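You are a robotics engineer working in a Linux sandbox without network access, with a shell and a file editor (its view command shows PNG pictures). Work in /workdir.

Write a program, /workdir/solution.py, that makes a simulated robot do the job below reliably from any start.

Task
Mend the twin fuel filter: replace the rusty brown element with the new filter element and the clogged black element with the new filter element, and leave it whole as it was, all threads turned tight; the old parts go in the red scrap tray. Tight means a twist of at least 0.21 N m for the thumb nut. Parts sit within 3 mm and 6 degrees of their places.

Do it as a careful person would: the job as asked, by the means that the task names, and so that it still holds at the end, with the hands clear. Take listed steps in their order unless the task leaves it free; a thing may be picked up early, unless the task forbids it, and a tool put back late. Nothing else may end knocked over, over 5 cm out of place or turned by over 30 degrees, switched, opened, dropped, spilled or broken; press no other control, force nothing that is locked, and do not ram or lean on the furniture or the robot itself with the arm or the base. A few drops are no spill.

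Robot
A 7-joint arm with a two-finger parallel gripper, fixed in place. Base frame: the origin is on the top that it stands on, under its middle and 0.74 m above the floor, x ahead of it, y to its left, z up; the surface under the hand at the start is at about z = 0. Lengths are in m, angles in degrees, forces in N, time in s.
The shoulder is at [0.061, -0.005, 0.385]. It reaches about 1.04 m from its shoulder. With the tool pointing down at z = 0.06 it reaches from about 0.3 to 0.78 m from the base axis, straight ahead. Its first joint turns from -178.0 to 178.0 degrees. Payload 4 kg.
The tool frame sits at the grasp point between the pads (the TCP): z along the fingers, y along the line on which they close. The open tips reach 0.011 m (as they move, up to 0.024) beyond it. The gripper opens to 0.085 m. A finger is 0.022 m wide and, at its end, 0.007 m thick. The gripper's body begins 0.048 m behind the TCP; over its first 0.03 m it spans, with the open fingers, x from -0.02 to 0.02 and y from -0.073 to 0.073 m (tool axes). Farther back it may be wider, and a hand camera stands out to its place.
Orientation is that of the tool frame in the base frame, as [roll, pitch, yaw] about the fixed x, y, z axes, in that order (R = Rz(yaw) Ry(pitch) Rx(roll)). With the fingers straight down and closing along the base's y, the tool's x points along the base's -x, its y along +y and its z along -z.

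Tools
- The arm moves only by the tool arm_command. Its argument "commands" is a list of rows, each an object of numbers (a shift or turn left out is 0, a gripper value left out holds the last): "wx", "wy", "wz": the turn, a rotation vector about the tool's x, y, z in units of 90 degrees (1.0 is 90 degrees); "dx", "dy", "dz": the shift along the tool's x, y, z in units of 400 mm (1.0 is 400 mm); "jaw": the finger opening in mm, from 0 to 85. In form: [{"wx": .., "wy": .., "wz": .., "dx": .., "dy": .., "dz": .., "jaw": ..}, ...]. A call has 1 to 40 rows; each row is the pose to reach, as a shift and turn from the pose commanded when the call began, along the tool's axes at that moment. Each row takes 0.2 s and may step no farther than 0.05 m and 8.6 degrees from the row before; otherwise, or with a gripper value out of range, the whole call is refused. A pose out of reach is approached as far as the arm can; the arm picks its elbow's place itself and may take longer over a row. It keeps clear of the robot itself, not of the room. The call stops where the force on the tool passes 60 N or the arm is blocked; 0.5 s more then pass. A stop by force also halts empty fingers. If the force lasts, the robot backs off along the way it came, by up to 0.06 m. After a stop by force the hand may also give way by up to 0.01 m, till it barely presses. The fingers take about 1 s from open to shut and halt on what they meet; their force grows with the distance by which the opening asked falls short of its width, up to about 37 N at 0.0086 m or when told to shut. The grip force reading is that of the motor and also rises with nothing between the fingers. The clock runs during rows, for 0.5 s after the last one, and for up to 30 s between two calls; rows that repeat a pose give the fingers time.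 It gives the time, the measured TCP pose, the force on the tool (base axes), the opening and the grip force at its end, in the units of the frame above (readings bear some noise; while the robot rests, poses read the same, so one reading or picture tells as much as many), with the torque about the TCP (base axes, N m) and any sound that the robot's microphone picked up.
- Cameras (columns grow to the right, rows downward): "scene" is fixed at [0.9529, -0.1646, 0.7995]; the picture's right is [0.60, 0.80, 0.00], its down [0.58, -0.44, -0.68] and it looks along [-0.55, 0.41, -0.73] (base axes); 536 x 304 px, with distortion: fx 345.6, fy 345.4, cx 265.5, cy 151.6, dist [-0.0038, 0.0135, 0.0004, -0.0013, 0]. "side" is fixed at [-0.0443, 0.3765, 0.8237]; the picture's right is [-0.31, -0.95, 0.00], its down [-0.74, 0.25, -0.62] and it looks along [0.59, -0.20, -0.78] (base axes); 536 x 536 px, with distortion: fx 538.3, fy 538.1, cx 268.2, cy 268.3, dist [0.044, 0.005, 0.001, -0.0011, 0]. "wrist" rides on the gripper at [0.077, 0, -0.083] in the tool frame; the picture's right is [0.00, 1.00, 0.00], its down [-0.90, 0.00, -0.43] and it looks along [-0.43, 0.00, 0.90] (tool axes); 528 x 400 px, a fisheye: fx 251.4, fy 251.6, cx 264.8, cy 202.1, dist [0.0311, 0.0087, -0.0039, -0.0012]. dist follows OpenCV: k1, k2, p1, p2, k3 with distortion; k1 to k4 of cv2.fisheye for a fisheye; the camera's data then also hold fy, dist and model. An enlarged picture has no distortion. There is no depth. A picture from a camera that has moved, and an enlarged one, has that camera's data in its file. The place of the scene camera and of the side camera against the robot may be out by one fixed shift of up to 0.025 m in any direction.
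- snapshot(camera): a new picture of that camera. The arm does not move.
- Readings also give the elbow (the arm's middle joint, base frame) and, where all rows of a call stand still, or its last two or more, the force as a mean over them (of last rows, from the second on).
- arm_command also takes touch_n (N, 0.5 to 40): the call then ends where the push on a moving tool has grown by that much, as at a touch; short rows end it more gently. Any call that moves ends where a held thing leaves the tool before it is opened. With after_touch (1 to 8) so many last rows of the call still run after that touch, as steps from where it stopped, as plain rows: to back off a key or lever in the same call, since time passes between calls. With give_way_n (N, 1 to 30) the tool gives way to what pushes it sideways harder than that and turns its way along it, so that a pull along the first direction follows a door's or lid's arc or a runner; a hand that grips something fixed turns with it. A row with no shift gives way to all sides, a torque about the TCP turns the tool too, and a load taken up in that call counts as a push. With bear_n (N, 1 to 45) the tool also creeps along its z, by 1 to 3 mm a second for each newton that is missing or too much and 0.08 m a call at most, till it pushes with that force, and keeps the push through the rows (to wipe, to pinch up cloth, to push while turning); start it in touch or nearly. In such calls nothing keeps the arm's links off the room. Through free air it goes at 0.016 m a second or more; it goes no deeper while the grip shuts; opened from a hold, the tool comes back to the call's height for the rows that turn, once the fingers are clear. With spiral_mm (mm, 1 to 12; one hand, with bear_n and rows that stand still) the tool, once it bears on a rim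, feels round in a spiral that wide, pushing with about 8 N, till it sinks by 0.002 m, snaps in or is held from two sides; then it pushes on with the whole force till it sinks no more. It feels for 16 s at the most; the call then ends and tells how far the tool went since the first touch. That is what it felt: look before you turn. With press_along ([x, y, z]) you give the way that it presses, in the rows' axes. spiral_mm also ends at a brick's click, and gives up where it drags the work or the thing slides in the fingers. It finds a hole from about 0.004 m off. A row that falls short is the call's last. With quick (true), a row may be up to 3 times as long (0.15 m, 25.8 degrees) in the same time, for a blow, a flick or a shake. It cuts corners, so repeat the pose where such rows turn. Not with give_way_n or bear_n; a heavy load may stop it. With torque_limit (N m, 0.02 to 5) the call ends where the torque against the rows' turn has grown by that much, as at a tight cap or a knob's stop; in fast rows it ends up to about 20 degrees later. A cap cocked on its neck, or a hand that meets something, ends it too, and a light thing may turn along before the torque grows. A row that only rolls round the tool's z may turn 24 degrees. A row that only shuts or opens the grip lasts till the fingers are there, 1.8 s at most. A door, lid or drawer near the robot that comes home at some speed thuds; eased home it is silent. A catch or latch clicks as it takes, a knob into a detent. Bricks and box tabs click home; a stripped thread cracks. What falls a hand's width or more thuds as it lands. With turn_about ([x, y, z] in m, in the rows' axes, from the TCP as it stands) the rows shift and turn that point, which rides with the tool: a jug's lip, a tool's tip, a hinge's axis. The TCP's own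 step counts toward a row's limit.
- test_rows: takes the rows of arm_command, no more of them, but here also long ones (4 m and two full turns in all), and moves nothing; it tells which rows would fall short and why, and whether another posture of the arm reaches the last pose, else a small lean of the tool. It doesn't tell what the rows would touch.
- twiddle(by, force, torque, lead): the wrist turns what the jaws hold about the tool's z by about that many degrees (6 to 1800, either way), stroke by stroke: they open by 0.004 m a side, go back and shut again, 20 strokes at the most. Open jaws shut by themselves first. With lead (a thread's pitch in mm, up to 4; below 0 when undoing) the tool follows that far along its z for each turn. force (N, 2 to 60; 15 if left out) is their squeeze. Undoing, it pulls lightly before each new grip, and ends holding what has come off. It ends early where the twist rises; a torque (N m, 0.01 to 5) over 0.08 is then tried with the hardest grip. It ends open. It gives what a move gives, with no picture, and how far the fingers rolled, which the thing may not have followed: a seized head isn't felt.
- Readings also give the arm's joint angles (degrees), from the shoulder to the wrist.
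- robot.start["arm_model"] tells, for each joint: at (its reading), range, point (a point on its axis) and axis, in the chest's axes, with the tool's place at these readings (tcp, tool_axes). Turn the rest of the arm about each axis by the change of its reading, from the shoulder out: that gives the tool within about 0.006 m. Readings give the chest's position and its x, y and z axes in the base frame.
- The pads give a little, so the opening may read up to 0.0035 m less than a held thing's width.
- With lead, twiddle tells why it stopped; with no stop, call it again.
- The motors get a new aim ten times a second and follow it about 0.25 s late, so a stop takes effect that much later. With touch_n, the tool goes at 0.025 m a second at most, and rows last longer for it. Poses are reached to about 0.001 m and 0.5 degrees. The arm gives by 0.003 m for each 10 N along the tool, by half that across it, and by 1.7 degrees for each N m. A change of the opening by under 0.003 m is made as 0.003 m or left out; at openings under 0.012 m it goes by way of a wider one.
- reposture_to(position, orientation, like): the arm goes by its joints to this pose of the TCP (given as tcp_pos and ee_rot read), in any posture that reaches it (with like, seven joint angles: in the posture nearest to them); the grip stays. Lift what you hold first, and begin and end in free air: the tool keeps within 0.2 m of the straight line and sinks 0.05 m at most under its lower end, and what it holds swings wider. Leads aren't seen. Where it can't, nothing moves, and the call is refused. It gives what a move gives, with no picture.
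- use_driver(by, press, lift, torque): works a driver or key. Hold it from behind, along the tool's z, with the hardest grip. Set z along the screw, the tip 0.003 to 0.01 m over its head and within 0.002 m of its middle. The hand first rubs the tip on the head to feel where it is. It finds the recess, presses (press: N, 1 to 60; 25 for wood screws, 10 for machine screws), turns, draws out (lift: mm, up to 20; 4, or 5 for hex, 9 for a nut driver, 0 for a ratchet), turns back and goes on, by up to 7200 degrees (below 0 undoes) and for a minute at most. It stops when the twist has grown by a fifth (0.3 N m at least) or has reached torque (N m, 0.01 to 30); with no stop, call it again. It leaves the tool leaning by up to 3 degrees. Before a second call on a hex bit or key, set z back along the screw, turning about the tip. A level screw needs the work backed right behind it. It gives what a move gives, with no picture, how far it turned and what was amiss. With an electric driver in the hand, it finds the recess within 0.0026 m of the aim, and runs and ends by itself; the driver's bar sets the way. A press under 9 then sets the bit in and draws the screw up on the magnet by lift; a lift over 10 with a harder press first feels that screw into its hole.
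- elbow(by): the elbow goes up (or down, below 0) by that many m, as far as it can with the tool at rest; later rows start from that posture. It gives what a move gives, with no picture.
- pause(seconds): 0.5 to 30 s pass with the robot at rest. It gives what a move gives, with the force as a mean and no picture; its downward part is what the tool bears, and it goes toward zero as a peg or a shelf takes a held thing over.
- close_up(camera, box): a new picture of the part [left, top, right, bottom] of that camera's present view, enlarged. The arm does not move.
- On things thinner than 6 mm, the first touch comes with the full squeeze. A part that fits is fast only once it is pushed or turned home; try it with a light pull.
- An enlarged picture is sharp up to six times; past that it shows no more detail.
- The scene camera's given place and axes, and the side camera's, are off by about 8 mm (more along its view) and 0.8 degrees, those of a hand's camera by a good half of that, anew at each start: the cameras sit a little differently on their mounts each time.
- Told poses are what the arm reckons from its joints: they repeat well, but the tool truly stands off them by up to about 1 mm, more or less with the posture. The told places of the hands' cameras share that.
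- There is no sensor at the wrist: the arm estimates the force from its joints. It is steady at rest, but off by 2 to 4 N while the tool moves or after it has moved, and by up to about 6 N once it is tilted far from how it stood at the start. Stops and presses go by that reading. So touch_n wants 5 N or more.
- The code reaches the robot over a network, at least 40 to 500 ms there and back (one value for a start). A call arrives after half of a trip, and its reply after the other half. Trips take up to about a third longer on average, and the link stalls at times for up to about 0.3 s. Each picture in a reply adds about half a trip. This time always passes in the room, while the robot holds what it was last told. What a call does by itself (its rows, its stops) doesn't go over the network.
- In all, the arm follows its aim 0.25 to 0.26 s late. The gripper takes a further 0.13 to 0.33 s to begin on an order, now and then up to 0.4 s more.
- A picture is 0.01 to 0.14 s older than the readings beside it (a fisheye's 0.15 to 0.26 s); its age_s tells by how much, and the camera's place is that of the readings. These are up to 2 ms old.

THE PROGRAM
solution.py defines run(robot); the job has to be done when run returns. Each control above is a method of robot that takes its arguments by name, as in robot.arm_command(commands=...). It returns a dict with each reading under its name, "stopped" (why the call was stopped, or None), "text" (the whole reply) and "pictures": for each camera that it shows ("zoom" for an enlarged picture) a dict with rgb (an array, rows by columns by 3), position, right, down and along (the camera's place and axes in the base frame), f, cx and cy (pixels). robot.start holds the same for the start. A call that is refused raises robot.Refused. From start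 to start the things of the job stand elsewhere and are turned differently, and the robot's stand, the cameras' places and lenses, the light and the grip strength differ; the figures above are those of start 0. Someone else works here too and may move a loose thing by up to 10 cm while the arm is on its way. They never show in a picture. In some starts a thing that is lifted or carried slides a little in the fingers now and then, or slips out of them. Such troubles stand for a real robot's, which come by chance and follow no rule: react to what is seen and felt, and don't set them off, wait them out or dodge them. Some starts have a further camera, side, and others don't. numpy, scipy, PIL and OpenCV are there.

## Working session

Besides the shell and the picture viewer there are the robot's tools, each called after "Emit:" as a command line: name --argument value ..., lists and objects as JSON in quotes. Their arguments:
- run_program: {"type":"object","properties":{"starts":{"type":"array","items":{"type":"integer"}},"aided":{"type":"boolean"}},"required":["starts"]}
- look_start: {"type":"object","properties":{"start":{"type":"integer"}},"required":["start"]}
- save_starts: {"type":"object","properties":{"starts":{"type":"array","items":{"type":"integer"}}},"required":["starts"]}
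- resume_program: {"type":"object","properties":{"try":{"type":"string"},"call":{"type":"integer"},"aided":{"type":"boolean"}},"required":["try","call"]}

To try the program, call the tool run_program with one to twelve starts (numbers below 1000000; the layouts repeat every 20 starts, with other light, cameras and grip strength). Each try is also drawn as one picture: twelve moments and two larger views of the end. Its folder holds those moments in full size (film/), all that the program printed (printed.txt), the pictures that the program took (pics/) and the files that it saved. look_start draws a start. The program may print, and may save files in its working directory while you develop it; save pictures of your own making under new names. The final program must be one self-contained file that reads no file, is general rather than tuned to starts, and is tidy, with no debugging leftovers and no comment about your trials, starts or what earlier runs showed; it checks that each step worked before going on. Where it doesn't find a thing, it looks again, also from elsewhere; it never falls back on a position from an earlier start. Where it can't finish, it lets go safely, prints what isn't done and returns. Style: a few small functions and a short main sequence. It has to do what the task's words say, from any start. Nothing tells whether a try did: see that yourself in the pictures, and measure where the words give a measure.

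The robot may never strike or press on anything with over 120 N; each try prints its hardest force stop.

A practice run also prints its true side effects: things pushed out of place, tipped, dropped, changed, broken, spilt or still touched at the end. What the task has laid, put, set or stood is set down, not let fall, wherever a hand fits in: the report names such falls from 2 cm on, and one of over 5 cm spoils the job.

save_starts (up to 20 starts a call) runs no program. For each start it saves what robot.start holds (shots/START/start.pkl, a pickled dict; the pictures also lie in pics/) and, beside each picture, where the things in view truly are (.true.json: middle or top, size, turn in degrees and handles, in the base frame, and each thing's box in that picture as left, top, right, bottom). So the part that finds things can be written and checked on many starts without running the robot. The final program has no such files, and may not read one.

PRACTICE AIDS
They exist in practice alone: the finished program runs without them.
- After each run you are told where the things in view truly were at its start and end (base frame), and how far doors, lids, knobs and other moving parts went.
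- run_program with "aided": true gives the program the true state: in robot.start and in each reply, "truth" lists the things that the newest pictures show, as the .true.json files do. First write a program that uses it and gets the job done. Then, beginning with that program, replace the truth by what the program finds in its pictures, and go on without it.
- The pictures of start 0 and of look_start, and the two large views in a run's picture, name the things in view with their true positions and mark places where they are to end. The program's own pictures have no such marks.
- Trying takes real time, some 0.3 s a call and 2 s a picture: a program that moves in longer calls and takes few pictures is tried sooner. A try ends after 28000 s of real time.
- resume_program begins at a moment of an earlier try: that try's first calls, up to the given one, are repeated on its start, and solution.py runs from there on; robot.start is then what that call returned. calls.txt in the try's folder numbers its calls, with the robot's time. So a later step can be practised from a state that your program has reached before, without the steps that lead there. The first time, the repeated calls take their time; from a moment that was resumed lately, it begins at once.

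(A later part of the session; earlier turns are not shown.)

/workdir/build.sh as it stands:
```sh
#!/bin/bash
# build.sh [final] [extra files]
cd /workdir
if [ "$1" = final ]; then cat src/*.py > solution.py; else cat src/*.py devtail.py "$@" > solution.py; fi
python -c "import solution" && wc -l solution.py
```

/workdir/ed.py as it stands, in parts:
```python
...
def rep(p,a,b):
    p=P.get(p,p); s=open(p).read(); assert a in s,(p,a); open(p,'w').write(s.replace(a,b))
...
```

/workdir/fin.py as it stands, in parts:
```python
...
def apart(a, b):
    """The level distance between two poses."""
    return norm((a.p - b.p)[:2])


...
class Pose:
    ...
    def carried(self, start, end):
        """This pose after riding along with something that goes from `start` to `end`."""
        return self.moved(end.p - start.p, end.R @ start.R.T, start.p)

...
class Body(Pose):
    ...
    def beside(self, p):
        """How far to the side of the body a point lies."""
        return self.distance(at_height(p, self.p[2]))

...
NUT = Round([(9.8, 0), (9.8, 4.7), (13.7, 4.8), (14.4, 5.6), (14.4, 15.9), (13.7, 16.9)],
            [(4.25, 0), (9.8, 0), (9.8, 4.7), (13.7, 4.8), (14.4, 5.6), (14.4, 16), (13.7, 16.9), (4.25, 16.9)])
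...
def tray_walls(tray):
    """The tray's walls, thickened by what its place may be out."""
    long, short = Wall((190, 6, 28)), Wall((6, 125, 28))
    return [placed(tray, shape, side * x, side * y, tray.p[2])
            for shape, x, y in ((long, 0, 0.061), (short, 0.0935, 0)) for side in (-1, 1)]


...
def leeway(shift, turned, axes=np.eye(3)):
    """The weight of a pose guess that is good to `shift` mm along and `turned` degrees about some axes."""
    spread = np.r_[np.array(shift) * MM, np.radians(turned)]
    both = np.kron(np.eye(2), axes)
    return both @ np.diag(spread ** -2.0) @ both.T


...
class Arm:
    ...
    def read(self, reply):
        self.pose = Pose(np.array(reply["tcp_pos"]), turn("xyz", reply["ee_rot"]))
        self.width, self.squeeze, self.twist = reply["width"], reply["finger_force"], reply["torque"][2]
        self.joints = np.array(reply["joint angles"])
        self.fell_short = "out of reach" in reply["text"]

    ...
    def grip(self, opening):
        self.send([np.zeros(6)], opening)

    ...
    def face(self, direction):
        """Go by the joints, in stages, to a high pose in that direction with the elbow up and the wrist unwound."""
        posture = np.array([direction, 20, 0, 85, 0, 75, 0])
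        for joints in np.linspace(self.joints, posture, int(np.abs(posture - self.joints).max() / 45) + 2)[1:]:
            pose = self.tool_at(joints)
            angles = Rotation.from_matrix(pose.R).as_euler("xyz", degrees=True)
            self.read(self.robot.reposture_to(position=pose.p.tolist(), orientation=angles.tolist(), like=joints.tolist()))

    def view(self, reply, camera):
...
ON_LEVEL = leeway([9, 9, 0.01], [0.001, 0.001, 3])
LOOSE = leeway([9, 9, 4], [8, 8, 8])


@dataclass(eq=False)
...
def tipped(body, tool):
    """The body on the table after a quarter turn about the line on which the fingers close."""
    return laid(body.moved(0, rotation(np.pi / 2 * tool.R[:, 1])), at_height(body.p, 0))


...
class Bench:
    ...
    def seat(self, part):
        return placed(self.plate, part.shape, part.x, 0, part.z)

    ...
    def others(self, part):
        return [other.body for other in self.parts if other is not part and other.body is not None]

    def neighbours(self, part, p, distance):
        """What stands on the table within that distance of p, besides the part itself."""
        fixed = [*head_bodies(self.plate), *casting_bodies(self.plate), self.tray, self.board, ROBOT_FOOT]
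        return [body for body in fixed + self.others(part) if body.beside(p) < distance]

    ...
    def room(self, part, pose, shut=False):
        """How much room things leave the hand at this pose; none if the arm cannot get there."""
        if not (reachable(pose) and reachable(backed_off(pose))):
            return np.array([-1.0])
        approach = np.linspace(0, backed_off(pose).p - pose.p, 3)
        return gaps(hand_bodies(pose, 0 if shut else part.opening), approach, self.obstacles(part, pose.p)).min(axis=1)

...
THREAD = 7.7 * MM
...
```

```bash
cd /workdir && cat src/f_job.py
```

```text
# ---------------------------------------------------------------- handling the parts

PITCH = 1.25 * MM
THREAD = 7.7 * MM
TIGHT = 0.21
PARKING = {BOWL: [(-0.05, -0.2), (0.05, -0.2)], NUT: [(0.16, -0.085), (0.22, -0.085)], BAR: [(0.17, -0.21)]}
FREE_PLACES = [(x, y) for y in (-0.2, -0.28) for x in (0.05, -0.05, 0.15, -0.13, 0.25, 0.33)]
TRAY_PLACES = [(-0.053, 0.02), (-0.002, -0.02), *itertools.product((-0.056, 0, 0.028, 0.056), (-0.024, 0.024))]


class Fitter:
    """Moves parts between the filter, the table and the tray, and checks where they end."""

    def __init__(self, arm, bench):
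        self.arm, self.bench = arm, bench
        self.held = self.held_at = None

    def grasp(self, part, pose):
        """Close the fingers on the part, after a last look that it is still there."""
        self.arm.travel(backed_off(pose), part.opening)
        self.arm.touch(pose, 8)
        match, body = self.bench.inspect(part, part.body)
        if match < SEEN or norm(body.p - part.body.p) > 0.006 or norm(self.arm.pose.p - pose.p) > 0.004:
            raise Slip(f"the {part.name} is not between the fingers")
        self.arm.touch(pose.moved(body.p - part.body.p), 8)
        self.arm.grip(part.hold)
        if not self.arm.holds(part.shape):
            raise Slip(f"the fingers missed the {part.name}")
        self.bench.failures.clear()
        part.body = body.moved(-self.arm.pose.local(body.p)[1] * self.arm.pose.R[:, 1])
        self.held, self.held_at = part, self.arm.pose

    def in_hand(self):
        """Where the held part is now if it has not moved in the fingers."""
        part = self.held
        if not self.arm.holds(part.shape):
            raise Slip(f"the {part.name} slipped from the fingers")
        part.body, self.held_at = part.body.carried(self.held_at, self.arm.pose), self.arm.pose
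        return part.body

    def look_in_hand(self):
        """Measure how the held part has slid or swung in the fingers."""
        body, tool = self.in_hand(), self.arm.pose
        guesses = [body.moved(slide * MM * tool.axis, rotation(np.radians(swung) * tool.R[:, 1]))
                   for slide in (0, 5, 10) for swung in sorted(range(-48, 49, 6), key=abs)]
        view = self.arm.look_at(body.p, body.size + 0.015)
        match, body = recognise(view, guesses, 0.012, leeway([4, 1, 4], [1, 8, 1], tool.R))
        if match > SEEN:
            self.held.body, self.held_at = body, self.arm.pose

    def tool_for(self, target):
        """The tool pose that brings the held part to the target."""
        return self.arm.pose.carried(self.in_hand(), target)

    def handiest(self, targets):
        """Of some targets for the held part, the one that suits the hand best, if any."""
        poses = {self.tool_for(target): target for target in targets}
        return poses.get(self.bench.roomiest(self.held, poses, roll_of(self.arm.pose)))

    def release(self, part):
        self.held = None
        self.arm.grip(part.opening)
        self.arm.go(backed_off(self.arm.pose))

    def take(self, part, pose):
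        """Grasp the part, unscrew it if it is on a thread, and lift it straight up."""
        self.grasp(part, pose)
        if part.shape is NUT and self.bench.on_stud(part):
            self.unscrew(part)
        clear = STUD_TOP + 0.02 - self.in_hand().foot if self.bench.on_stud(part) else 0.06
        self.arm.go(self.arm.pose.moved(clear * UP), stride=0.02)
        self.in_hand()

    def carry(self, pose):
        """Bring the held part along no higher than what stands by the way asks for, so that it cannot fall far."""
        def lowest(step):
            heights = np.linspace(min(start.p[2], pose.p[2]), TRAVEL_HEIGHT, 16)
            movers = [*hand_bodies(step, self.arm.width), body.carried(start, step)]
            room = gaps(movers, np.outer(heights - step.p[2], UP), self.bench.obstacles(self.held, step.p)).min(axis=0)
            return max(heights[1:][room[:-1] < 0.017], default=heights[0])

        body, start = self.in_hand(), self.arm.pose
        way = [start, *path_through([start, pose], 0.03)]
        heights = maximum_filter1d([lowest(step) for step in way], 3)
        self.arm.travel(pose, way=list(map(raised, way, heights)))

    def lower(self, target):
        """Lower the held part to the target and let go. If it bears on something else, lift it again."""
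        self.look_in_hand()
        above, pose = self.arm.pose, self.tool_for(target)
        self.arm.go(replace(pose, p=at_height(pose.p, above.p[2])))
        for force, slack in ((6, 0.006), (9, 0.014)):
            self.arm.touch(pose.moved(-0.014 * UP), force)
            if self.in_hand().foot < target.foot + slack:
                self.release(self.held)
                return True
        self.arm.go(above)
        return False

    def set_down(self, spots, suits=bool):
        """Set the held part down on the first of the spots that is free, if possible turned in a way that suits."""
        part = self.held
        for accept, spot in itertools.product((suits, bool), spots):
            if all(other.beside(spot) > part.shape.radius + 0.002 for other in self.bench.others(part)):
                target = self.handiest(filter(accept, spun(laid(self.in_hand(), spot))))
                if target:
                    self.carry(self.tool_for(target).moved(0.065 * UP))
                    if self.lower(target):
                        return
        raise Trouble(f"there is no free place for the {part.name}")

    def park(self, part):
        self.set_down(self.bench.spots(PARKING.get(part.shape, []) + FREE_PLACES))

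    def is_parked(self, part):
        clear = all(body.distance(part.body.p) > 0.03 for body in (self.bench.plate, self.bench.tray))
        return clear and part.body.tilt < 10 and part.body.foot < 0.02

    def put_in_tray(self, part):
        """Set the held part in the tray or, if this grip does not allow that, on the table for a fresh one."""
        self.set_down([self.bench.tray.point([x, y, -0.01]) for x, y in TRAY_PLACES] + self.bench.spots(FREE_PLACES))

    def is_in_tray(self, part):
        """Look at the tray, and tell whether the part rests on its floor."""
        self.bench.follow_tray(part)
        inside = np.abs(self.bench.tray.local(part.body.p))[:2] < TRAY.half[:2] - part.shape.radius + 0.004
        return inside.all() and part.body.p[2] < 0.052

    def tipping_grip(self, part, body):
        """A grip with which the hand can tip the body toward upright where it lies, if there is room for that."""
        if self.bench.neighbours(part, body.p, body.size + 0.005):
            return None
        for grip in sorted(grips(body, [-30]), key=lambda pose: abs(roll_of(pose))):
            ends = grip, grip.carried(body, tipped(body, grip))
            if tipped(body, grip).quarters < body.quarters and all(self.bench.room(part, end).min() > 0.005 for end in ends):
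                return grip
        return None

    def turn_over(self, part, grip):
        """Give a fallen part a quarter turn toward upright, or lay it where the hand has room for that."""
        tipping = self.tipping_grip(part, part.body)
        elsewhere = [spot for spot in self.bench.spots(FREE_PLACES) if norm(spot - part.body.p) > 0.05]
        self.take(part, tipping or grip)
        target = tipped(part.body, self.arm.pose)
        if tipping and target.quarters < part.body.quarters:
            self.arm.go(self.tool_for(target).moved(0.04 * UP))
            if self.lower(target):
                return
        self.set_down(elsewhere, lambda body: self.tipping_grip(part, body))

    def draw_out(self, part):
        """Put the shut fingers lightly on top of a part that is hemmed in, and draw it toward open space."""
        body = part.body
        walls = [other for other in self.bench.neighbours(part, body.p, 1) if other.top > body.foot + 0.003]
        way = max(circle(0.03, 0 * UP, 24)[0], key=lambda way: min(other.beside(body.p + way) for other in walls))
        top = at_height(body.p - way / 5, body.top)
        poses = [replace(grip, p=top - tip_reach(0) * grip.axis) for grip in grips(Body(top, np.eye(3), NUT))]
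        pose = self.bench.roomiest(part, poses, shut=True)
        if pose is None:
            raise Astray(f"the hand has no room at the {part.name}")
        self.arm.travel(backed_off(pose), 0)
        self.arm.touch(pose.moved(-0.008 * UP))
        self.arm.bear(np.vstack([np.zeros((5, 3)), np.linspace(0, way, 10)]), 7)
        self.arm.go(backed_off(self.arm.pose))
        self.bench.failures.append(body)
        part.body = body.moved(0.7 * way)

    def put_on_stud(self, part):
        """Thread the held part on to its stud; if it will not go, park it for a fresh grip."""
        for _ in range(3):
            target = self.handiest(spun(self.bench.seat(part), 180 if part.shape is BAR else 15))
            if target is None or part.body.quarters:
                break
            entry = (STUD_TOP + 0.003 - target.foot) * UP
            above = self.tool_for(target).moved(entry + 0.02 * UP)
            self.carry(above.moved(-0.06 * at_height(above.R[:, 0], 0)))
            self.look_in_hand()
            plate = self.bench.plate
            if self.handiest([target]) is None:
                continue
            if not self.bench.follow_filter(part):
                self.bench.shift_filter(self.bench.find_flat(plate, "filter"), part)
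                continue
            home = self.tool_for(target.carried(plate, self.bench.plate))
            self.arm.go(home.moved(entry + 0.012 * UP))
            self.arm.settle(home.moved(entry))
            if self.push_home(home.moved((THREAD if part.shape is NUT else 0) * UP)):
                self.in_hand()
                self.release(part)
                self.bench.follow_filter(part)
                return
            self.arm.go(self.arm.pose.moved(entry), stride=0.02)
        self.park(part)

    def push_home(self, home):
        """Lower the tool until the part bears at `home`, feeling for the hole if it catches on the way."""
        for attempt in range(4):
            bears = self.arm.touch(replace(self.arm.pose, p=at_height(self.arm.pose.p, home.p[2] - 0.007)))
            if self.arm.pose.p[2] < home.p[2] + 0.003:
                return bears
            if attempt in (1, 2):
                self.arm.bear(np.zeros((2, 3)), 6, spiral_mm=3)
        return False

    def is_fitted(self, part):
        seat = self.bench.seat(part)
        rise = THREAD if part.shape is NUT else 0
        return apart(part.body, seat) < 0.004 and -0.006 < part.body.p[2] - seat.p[2] < rise + 0.003 and part.body.tilt < 6

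    def bring(self, part, put, arrived):
        """Take and put the part until it is seen to have arrived. What falls is found and put properly again."""
        fallen = False
        for _ in range(16):
            self.bench.locate(part)
            if arrived(part) and not fallen:
                return
            grip = self.bench.roomiest(part, grips(part.body))
            try:
                if grip is None:
                    self.draw_out(part)
                elif part.body.quarters and part.shape not in (BAR, OLD_ELEMENT):
                    self.turn_over(part, grip)
                else:
                    self.take(part, grip)
                    put(part)
                fallen = fallen and grip is None
            except Slip:
                if self.held:
                    seat, fallen = self.bench.seat(part), True
                    part.body = seat if min(apart(seat, part.body), apart(seat, self.arm.pose)) < 0.02 else None
                else:
                    self.bench.failures.append(self.arm.pose)
                self.release(part)
        raise Trouble(f"the {part.name} does not stay in its place")

    # ------------------------------------------------------------ threads

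    def regrip(self, roll, jaw=0):
        """Open a little, turn the hand to this roll and close again."""
        self.arm.grip(NUT.width + 0.01)
        self.arm.roll(roll_of(self.arm.pose) - roll)
        self.arm.grip(jaw)

    def unscrew(self, nut):
        """Break the held nut loose and turn it off, stroke by stroke, until it follows a light pull."""
        rise = nut.body.p[2] - nut.z
        self.held = None
        for _ in range(14):
            self.regrip(-ROLL_RANGE, 0 if rise < THREAD / 2 else nut.hold)
            self.arm.roll(-2 * ROLL_RANGE, PITCH)
            rise += PITCH * 2 * ROLL_RANGE / 360
            if rise > THREAD - 0.5 * MM:
                start = self.arm.pose
                if not self.arm.touch(start.moved(0.006 * UP)):
                    self.held = nut
                    return
                self.arm.go(start)
        raise Trouble(f"the {nut.name} does not come off")

    def feel_round(self, angle, steps):
        """Turn in small steps and give the torque reading after each."""
        for _ in range(steps):
            self.arm.roll(angle / steps)
            yield self.arm.twist

    def turn_tight(self):
        """Turn the nut on in small steps. As readings scatter, two must show double the twist asked, or a
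        whole stroke that twist on average."""
        firm = 0
        for _ in range(9):
            self.arm.grip(NUT.width + 0.01)
            self.arm.roll(roll_of(self.arm.pose) - ROLL_RANGE)
            idle, twists = np.mean(list(self.feel_round(20, 8))), []
            self.arm.grip(0)
            for reading in self.feel_round(2 * ROLL_RANGE - 20, 27):
                twists.append(reading - idle)
                firm += twists[-1] > 2 * TIGHT
                if firm == 2:
                    return True
            if np.mean(twists) > TIGHT:
                return True
        return False

    def tighten(self, nut):
        """Run the nut down its thread and tighten it, until it both feels tight and is seen to be home."""
        for _ in range(3):
            self.fit(nut)
            tight = False
            with contextlib.suppress(Slip):
                self.grasp(nut, hand_down(next(grips(replace(nut.body, R=np.eye(3)))).p, roll_of(self.arm.pose)))
                self.held = None
                for _ in range(7 if nut.body.p[2] - nut.z > THREAD - 0.002 else 0):
                    self.regrip(ROLL_RANGE)
                    if self.arm.roll(2 * ROLL_RANGE, PITCH, torque_limit=0.5):
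                        break
                tight = self.turn_tight()
            self.release(nut)
            nut.body = self.bench.seat(nut)
            self.bench.follow_filter(nut)
            self.bench.locate(nut)
            if tight and self.is_fitted(nut) and nut.body.p[2] < nut.z + 0.0025:
                return
        print(f"Not done: the {nut.name} does not come tight")

    # ------------------------------------------------------------ the steps of the job

    def find_spare(self, part):
        part.body = next(self.bench.search(part, self.bench.board.point([-0.17, 0.06, 0])), None)
        if part.body is None:
            raise Astray(f"the {part.name} is not to be seen")

    def take_off(self, part):
        """Park the part; one that has fallen out of reach waits until the filter is bare."""
        try:
            self.bring(part, self.park, self.is_parked)
        except Astray:
            if self.bench.on_stud(part):
                raise

    def scrap(self, part):
        self.bring(part, self.put_in_tray, self.is_in_tray)

    def gather(self, part):
        if part.body is None or not self.is_parked(part):
            self.bring(part, self.park, self.is_parked)

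    def fit(self, part):
        self.bring(part, self.put_on_stud, self.is_fitted)

    def withdraw(self):
        """Set down whatever is held and take the hand clear of everything."""
        if self.held:
            with contextlib.suppress(Trouble):
                self.park(self.held)
        if self.held and self.arm.holds(self.held.shape):
            self.arm.touch(self.arm.pose.moved(-0.3 * UP))
        self.arm.grip(min(self.arm.width + 0.018, WIDE_OPEN))
        self.arm.go(raised(self.arm.pose, 0.36))


def run(robot):
    sides = list(zip(("first", "second"), STUDS_AT))
    nuts = [Part(f"{side} thumb nut", NUT, x, 0.1675) for side, x in sides]
    bar = Part("clamp bar", BAR, 0, 0.155)
    bowls = [Part(f"{side} bowl", BOWL, x, 0.134) for side, x in sides]
    old = [Part(f"{side} old element", OLD_ELEMENT, x, 0.094) for side, x in sides]
    new = [Part(f"{side} new element", NEW_ELEMENT, x, 0.094) for side, x in sides]
    kept = [*nuts, bar, *bowls]

    arm = Arm(robot)
    bench = Bench(arm, kept + old + new)
    fitter = Fitter(arm, bench)
    plan = [("find", fitter.find_spare, new), ("take off", fitter.take_off, kept), ("scrap", fitter.scrap, old),
            ("lay ready", fitter.gather, kept), ("fit", fitter.fit, [*new, *bowls, bar]),
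            ("tighten", fitter.tighten, nuts), ("check on", fitter.scrap, old)]
    steps = [(f"{verb} the {part.name}", action, part) for verb, action, parts in plan for part in parts]
    try:
        bench.find_filter()
        while steps:
            _, action, part = steps[0]
            action(part)
            steps.pop(0)
    except (Trouble, robot.Refused) as trouble:
        print(f"Stopped, as {trouble}. Not done: " + "; ".join(name for name, _, _ in steps))
    with contextlib.suppress(Trouble, robot.Refused):
        fitter.withdraw()
```

```bash
cd /workdir && awk 'length>122{print FILENAME": "FNR": "length}' src/*.py; cat ed.py; cat devtail.py | head -80; df -h . | tail -1; nproc
```

```text
src/c_vision.py: 140: 129
src/d_arm.py: 164: 123
src/e_bench.py: 130: 124
src/e_bench.py: 178: 130
src/e_bench.py: 226: 124
src/f_job.py: 137: 125
src/f_job.py: 210: 123
def sub(p,a,b,new):
    p=P.get(p,p); s=open(p).read(); i=s.index(a); j=s.index(b,i) if b else len(s)
    open(p,'w').write(s[:i]+new+s[j:])
def rep(p,a,b):
    p=P.get(p,p); s=open(p).read(); assert a in s,(p,a); open(p,'w').write(s.replace(a,b))
import glob
P={f.split('/')[-1][0]:f for f in glob.glob('/workdir/src/*.py')}


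# ======================================================== DEV ONLY
import pickle as _pk, sys as _sys, os as _os, time as _time, traceback as _tb, glob as _glob
np.set_printoptions(precision=1, suppress=True, linewidth=250)
_LOG = None; _T = {'truth': [], 'n': 0}
def _log(*a): print(*a, file=_LOG)
def _fb(b):
    return 'None' if b is None else f'{b.p*1000} tilt {b.tilt:.1f} yaw {b.yaw:.1f}'
class _Proxy:
    def __init__(s, robot, replay=None, upto=0):
        s.r = robot; s.Refused = robot.Refused; s.replay, s.upto = replay, upto
        s.start = _pk.load(open(f'{replay}/c0000.pkl', 'rb')) if replay else robot.start
        _pk.dump(dict(s.start), open('c0000.pkl', 'wb'))
    def __getattr__(s, name):
        def call(**kw):
            _T['n'] += 1; n = _T['n']
            if n <= s.upto:
                r = _pk.load(open(f'{s.replay}/c{n:04d}.pkl', 'rb')); assert r['_name'] == name, (n, r['_name'], name)
            else:
                try: r = dict(getattr(s.r, name)(**kw))
                except s.Refused as e: _log('REFUSED', name, kw, e); raise
            r['_name'] = name; _pk.dump(r, open(f'c{n:04d}.pkl', 'wb'))
            if r.get('truth'): _T['truth'] = r['truth']
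            f = _sys._getframe(1); st = []
            while f and f.f_code.co_name not in ('run', 'bring'):
                if f.f_code.co_name[0] not in '<_': st.append(f.f_code.co_name)
                f = f.f_back
            rows = kw.pop('commands', None); extra = [l for l in r['text'].split('\n') if l.startswith(('stopped', 'heard', 'out of')) or 'reach' in l or 'spiral' in l or 'heard' in l]
            rd = f"{r['clock']:.1f}s p{np.array(r['tcp_pos'])*1000} r{r['ee_rot']} F{np.array(r['wrist_force'])} T{r['torque'][2]} w{r['width']*1000:.1f} q{r['joint angles'][2]:.0f},{r['joint angles'][6]:.0f}" if 'tcp_pos' in r else ''
            _log(f"#{n} {'<'.join(st[:3][name=='arm_command':])} {len(rows) if rows else ''} {kw if rows and kw else ''} {rd}", *[e[:150] for e in extra])
            return r
        return call
def _truth(b):
    nm = {NUT: 'nut', BAR: 'bar', BOWL: 'bowl', NEW_ELEMENT: 'new', OLD_ELEMENT: 'element', PLATE: 'head', TRAY: 'tray'}[b.shape]
    ts = [t for t in _T['truth'] if nm in t['name']]
    if not ts: return ''
    t = min(ts, key=lambda t: norm(t['centre'] - b.p)); return f"ERR {(b.p-t['centre'])*1000} T tilt {t['tilt']} yaw {t['yaw']}"
_rec = recognise
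def recognise(view, guesses, *a, **k):
    t0 = _time.time(); m, b = _rec(view, guesses, *a, **k)
    nm = [k for k in ('NUT', 'BAR', 'BOWL', 'NEW_ELEMENT', 'OLD_ELEMENT', 'PLATE', 'TRAY') if globals()[k] is b.shape][0]
    _log(f'    REC {_sys._getframe(1).f_code.co_name}<{_sys._getframe(2).f_code.co_name} {nm} {m:.2f} {_fb(b)} d{(b.p-guesses[0].p)*1000} {_truth(b)} {_time.time()-t0:.1f}s')
    nof = lambda x: (([k for k, v in globals().items() if v is x.shape] + ["ROBOT_FOOT.shape"])[0], x.p, x.R)
    args = dict(guesses=[nof(g) for g in guesses], span=a[0], prior=a[1], others=[nof(o) for o in (a[2] if len(a) > 2 else ())], who=_sys._getframe(1).f_code.co_name + '<' + _sys._getframe(2).f_code.co_name)
    _pk.dump((nm, m, b.p, b.R, view.camera.p, view.camera.R, args), open(f"r{_T['n']:04d}.pkl", 'wb'))
    return m, b
_ranked = ranked
def ranked(x):
    r = _ranked(x); who = _sys._getframe(1).f_code.co_name
    if who in ('follow_filter', 'find_filter') and r: _log(f'    {who} {r[0][0]:.2f} {_fb(r[0][1][0])} {_truth(r[0][1][0])}')
    if who == 'candidates' and x is _sys._getframe(1).f_locals['found']: _log('    cands', *[f'{s:.2f} {_fb(b)};' for s, b in r[:4]])
    return r
def _wrap(cls, name, after=None):
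    f = getattr(cls, name)
    def _g(self, *a, **k):
        if not after: _log(f'== {name}', *[x.name for x in a if isinstance(x, Part)])
        r = f(self, *a, **k)
        if after: _log(f'    {name} ->', _fb(r) + _truth(r) if isinstance(r, Body) else r, after(self))
        return r
    setattr(cls, name, _g)
for _n in ('find_spare', 'take_off', 'scrap', 'fit', 'tighten', 'turn_over'): _wrap(Fitter, _n)
_wrap(Bench, 'search'); _wrap(Fitter, 'draw_out')
_wrap(Bench, 'calibrate', lambda s: f'{s.arm.mount[:3]*1000} {np.degrees(s.arm.mount[3:])} {_fb(s.plate)} {_truth(s.plate)}')
_wrap(Bench, 'find_flat', lambda s: '')
def _init(self, *a): Exception.__init__(self, *a); _log('!!', type(self).__name__, *a)
Trouble.__init__ = _init
_run = run
REPLAY = None
def run(robot):
    global _LOG
    _LOG = open('log.txt', 'w', buffering=1)
    try: _run(_Proxy(robot, *(REPLAY or ())))
    except Exception as e:
        _tb.print_exc(file=_LOG); print('CRASH', repr(e)[:300])
    _log('END')
/dev/vda        252G  5.1G   77G   7% /
2
```

```bash
cd /workdir && awk 'length>120{print FILENAME": "FNR": "$0}' src/*.py
```

```text
src/c_vision.py: 140:             np.add.at(template, tuple(np.rint(on.T[::-1] / cell).astype(int) + half), weights * np.c_[y * y - x * x, -2 * x * y])
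src/d_arm.py: 164:             self.read(self.robot.reposture_to(position=pose.p.tolist(), orientation=angles.tolist(), like=joints.tolist()))
src/e_bench.py: 130:         return [body for body in self.neighbours(part, p, 0.2) if body is not self.tray] + [*tray_walls(self.tray), leaflet]
src/e_bench.py: 178:         for roll, aside, height in ((70, -0.07, 0.25), (70, 0.07, 0.24), (-25, 0, 0.25), (-115, -0.07, 0.24), (-115, 0.07, 0.25)):
src/e_bench.py: 226:         contents = [other for other in self.parts if other.body in self.others(part) and self.tray.beside(other.body.p) < 0]
src/e_bench.py: 248:         taller = [body for body in self.neighbours(part, guess.p, 0.1) if body.top > guess.p[2] and body is not self.tray]
src/f_job.py: 137:             if tipped(body, grip).quarters < body.quarters and all(self.bench.room(part, end).min() > 0.005 for end in ends):
src/f_job.py: 210:         return apart(part.body, seat) < 0.004 and -0.006 < part.body.p[2] - seat.p[2] < rise + 0.003 and part.body.tilt < 6
```

```bash
cd /workdir && cat > /tmp/e.py <<'EOF'
from ed import *
rep('c','''            np.add.at(template, tuple(np.rint(on.T[::-1] / cell).astype(int) + half), weights * np.c_[y * y - x * x, -2 * x * y])
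''','''            cells = tuple(np.rint(on.T[::-1] / cell).astype(int) + half)
            np.add.at(template, cells, weights * np.c_[y * y - x * x, -2 * x * y])
''')
rep('d','''            angles = Rotation.from_matrix(pose.R).as_euler("xyz", degrees=True)
            self.read(self.robot.reposture_to(position=pose.p.tolist(), orientation=angles.tolist(), like=joints.tolist()))
''','''            angles = Rotation.from_matrix(pose.R).as_euler("xyz", degrees=True).tolist()
            self.read(self.robot.reposture_to(position=pose.p.tolist(), orientation=angles, like=joints.tolist()))
''')
rep('e','''        return [body for body in self.neighbours(part, p, 0.2) if body is not self.tray] + [*tray_walls(self.tray), leaflet]
''','''        solids = [body for body in self.neighbours(part, p, 0.2) if body is not self.tray]
        return [*solids, *tray_walls(self.tray), leaflet]
''')
rep('e','''        for roll, aside, height in ((70, -0.07, 0.25), (70, 0.07, 0.24), (-25, 0, 0.25), (-115, -0.07, 0.24), (-115, 0.07, 0.25)):
''','''        for roll, aside, height in CALIBRATION_VIEWS:
''')
rep('e','''LOOSE = leeway([9, 9, 4], [8, 8, 8])
''','''LOOSE = leeway([9, 9, 4], [8, 8, 8])
CALIBRATION_VIEWS = [(70, -0.07, 0.25), (70, 0.07, 0.24), (-25, 0, 0.25), (-115, -0.07, 0.24), (-115, 0.07, 0.25)]
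''')
rep('e','''        contents = [other for other in self.parts if other.body in self.others(part) and self.tray.beside(other.body.p) < 0]
''','''        contents = [other for other in self.parts
                    if other.body in self.others(part) and self.tray.beside(other.body.p) < 0]
''')
rep('e','''        taller = [body for body in self.neighbours(part, guess.p, 0.1) if body.top > guess.p[2] and body is not self.tray]
''','''        taller = [body for body in self.neighbours(part, guess.p, 0.1)
                  if body.top > guess.p[2] and body is not self.tray]
''')
rep('f','''            ends = grip, grip.carried(body, tipped(body, grip))
            if tipped(body, grip).quarters < body.quarters and all(self.bench.room(part, end).min() > 0.005 for end in ends):
''','''            target = tipped(body, grip)
            ends = grip, grip.carried(body, target)
            if target.quarters < body.quarters and all(self.bench.room(part, end).min() > 0.005 for end in ends):
''')
rep('f','''        seat = self.bench.seat(part)
        rise = THREAD if part.shape is NUT else 0
        return apart(part.body, seat) < 0.004 and -0.006 < part.body.p[2] - seat.p[2] < rise + 0.003 and part.body.tilt < 6
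''','''        body, seat = part.body, self.bench.seat(part)
        rise = THREAD if part.shape is NUT else 0
        return apart(body, seat) < 0.004 and -0.006 < body.p[2] - seat.p[2] < rise + 0.003 and body.tilt < 6
''')
EOF
PYTHONPATH=/workdir python /tmp/e.py && awk 'length>120' src/*.py; ./build.sh final && cp solution.py solution_028.py && cp solution.py fin.py && grep -n -i "truth\|pickle\|open(\|DEV" solution.py; python -m pyflakes solution.py 2>&1 | head
```

```text
1403 solution.py
python3.13: No module named pyflakes
```

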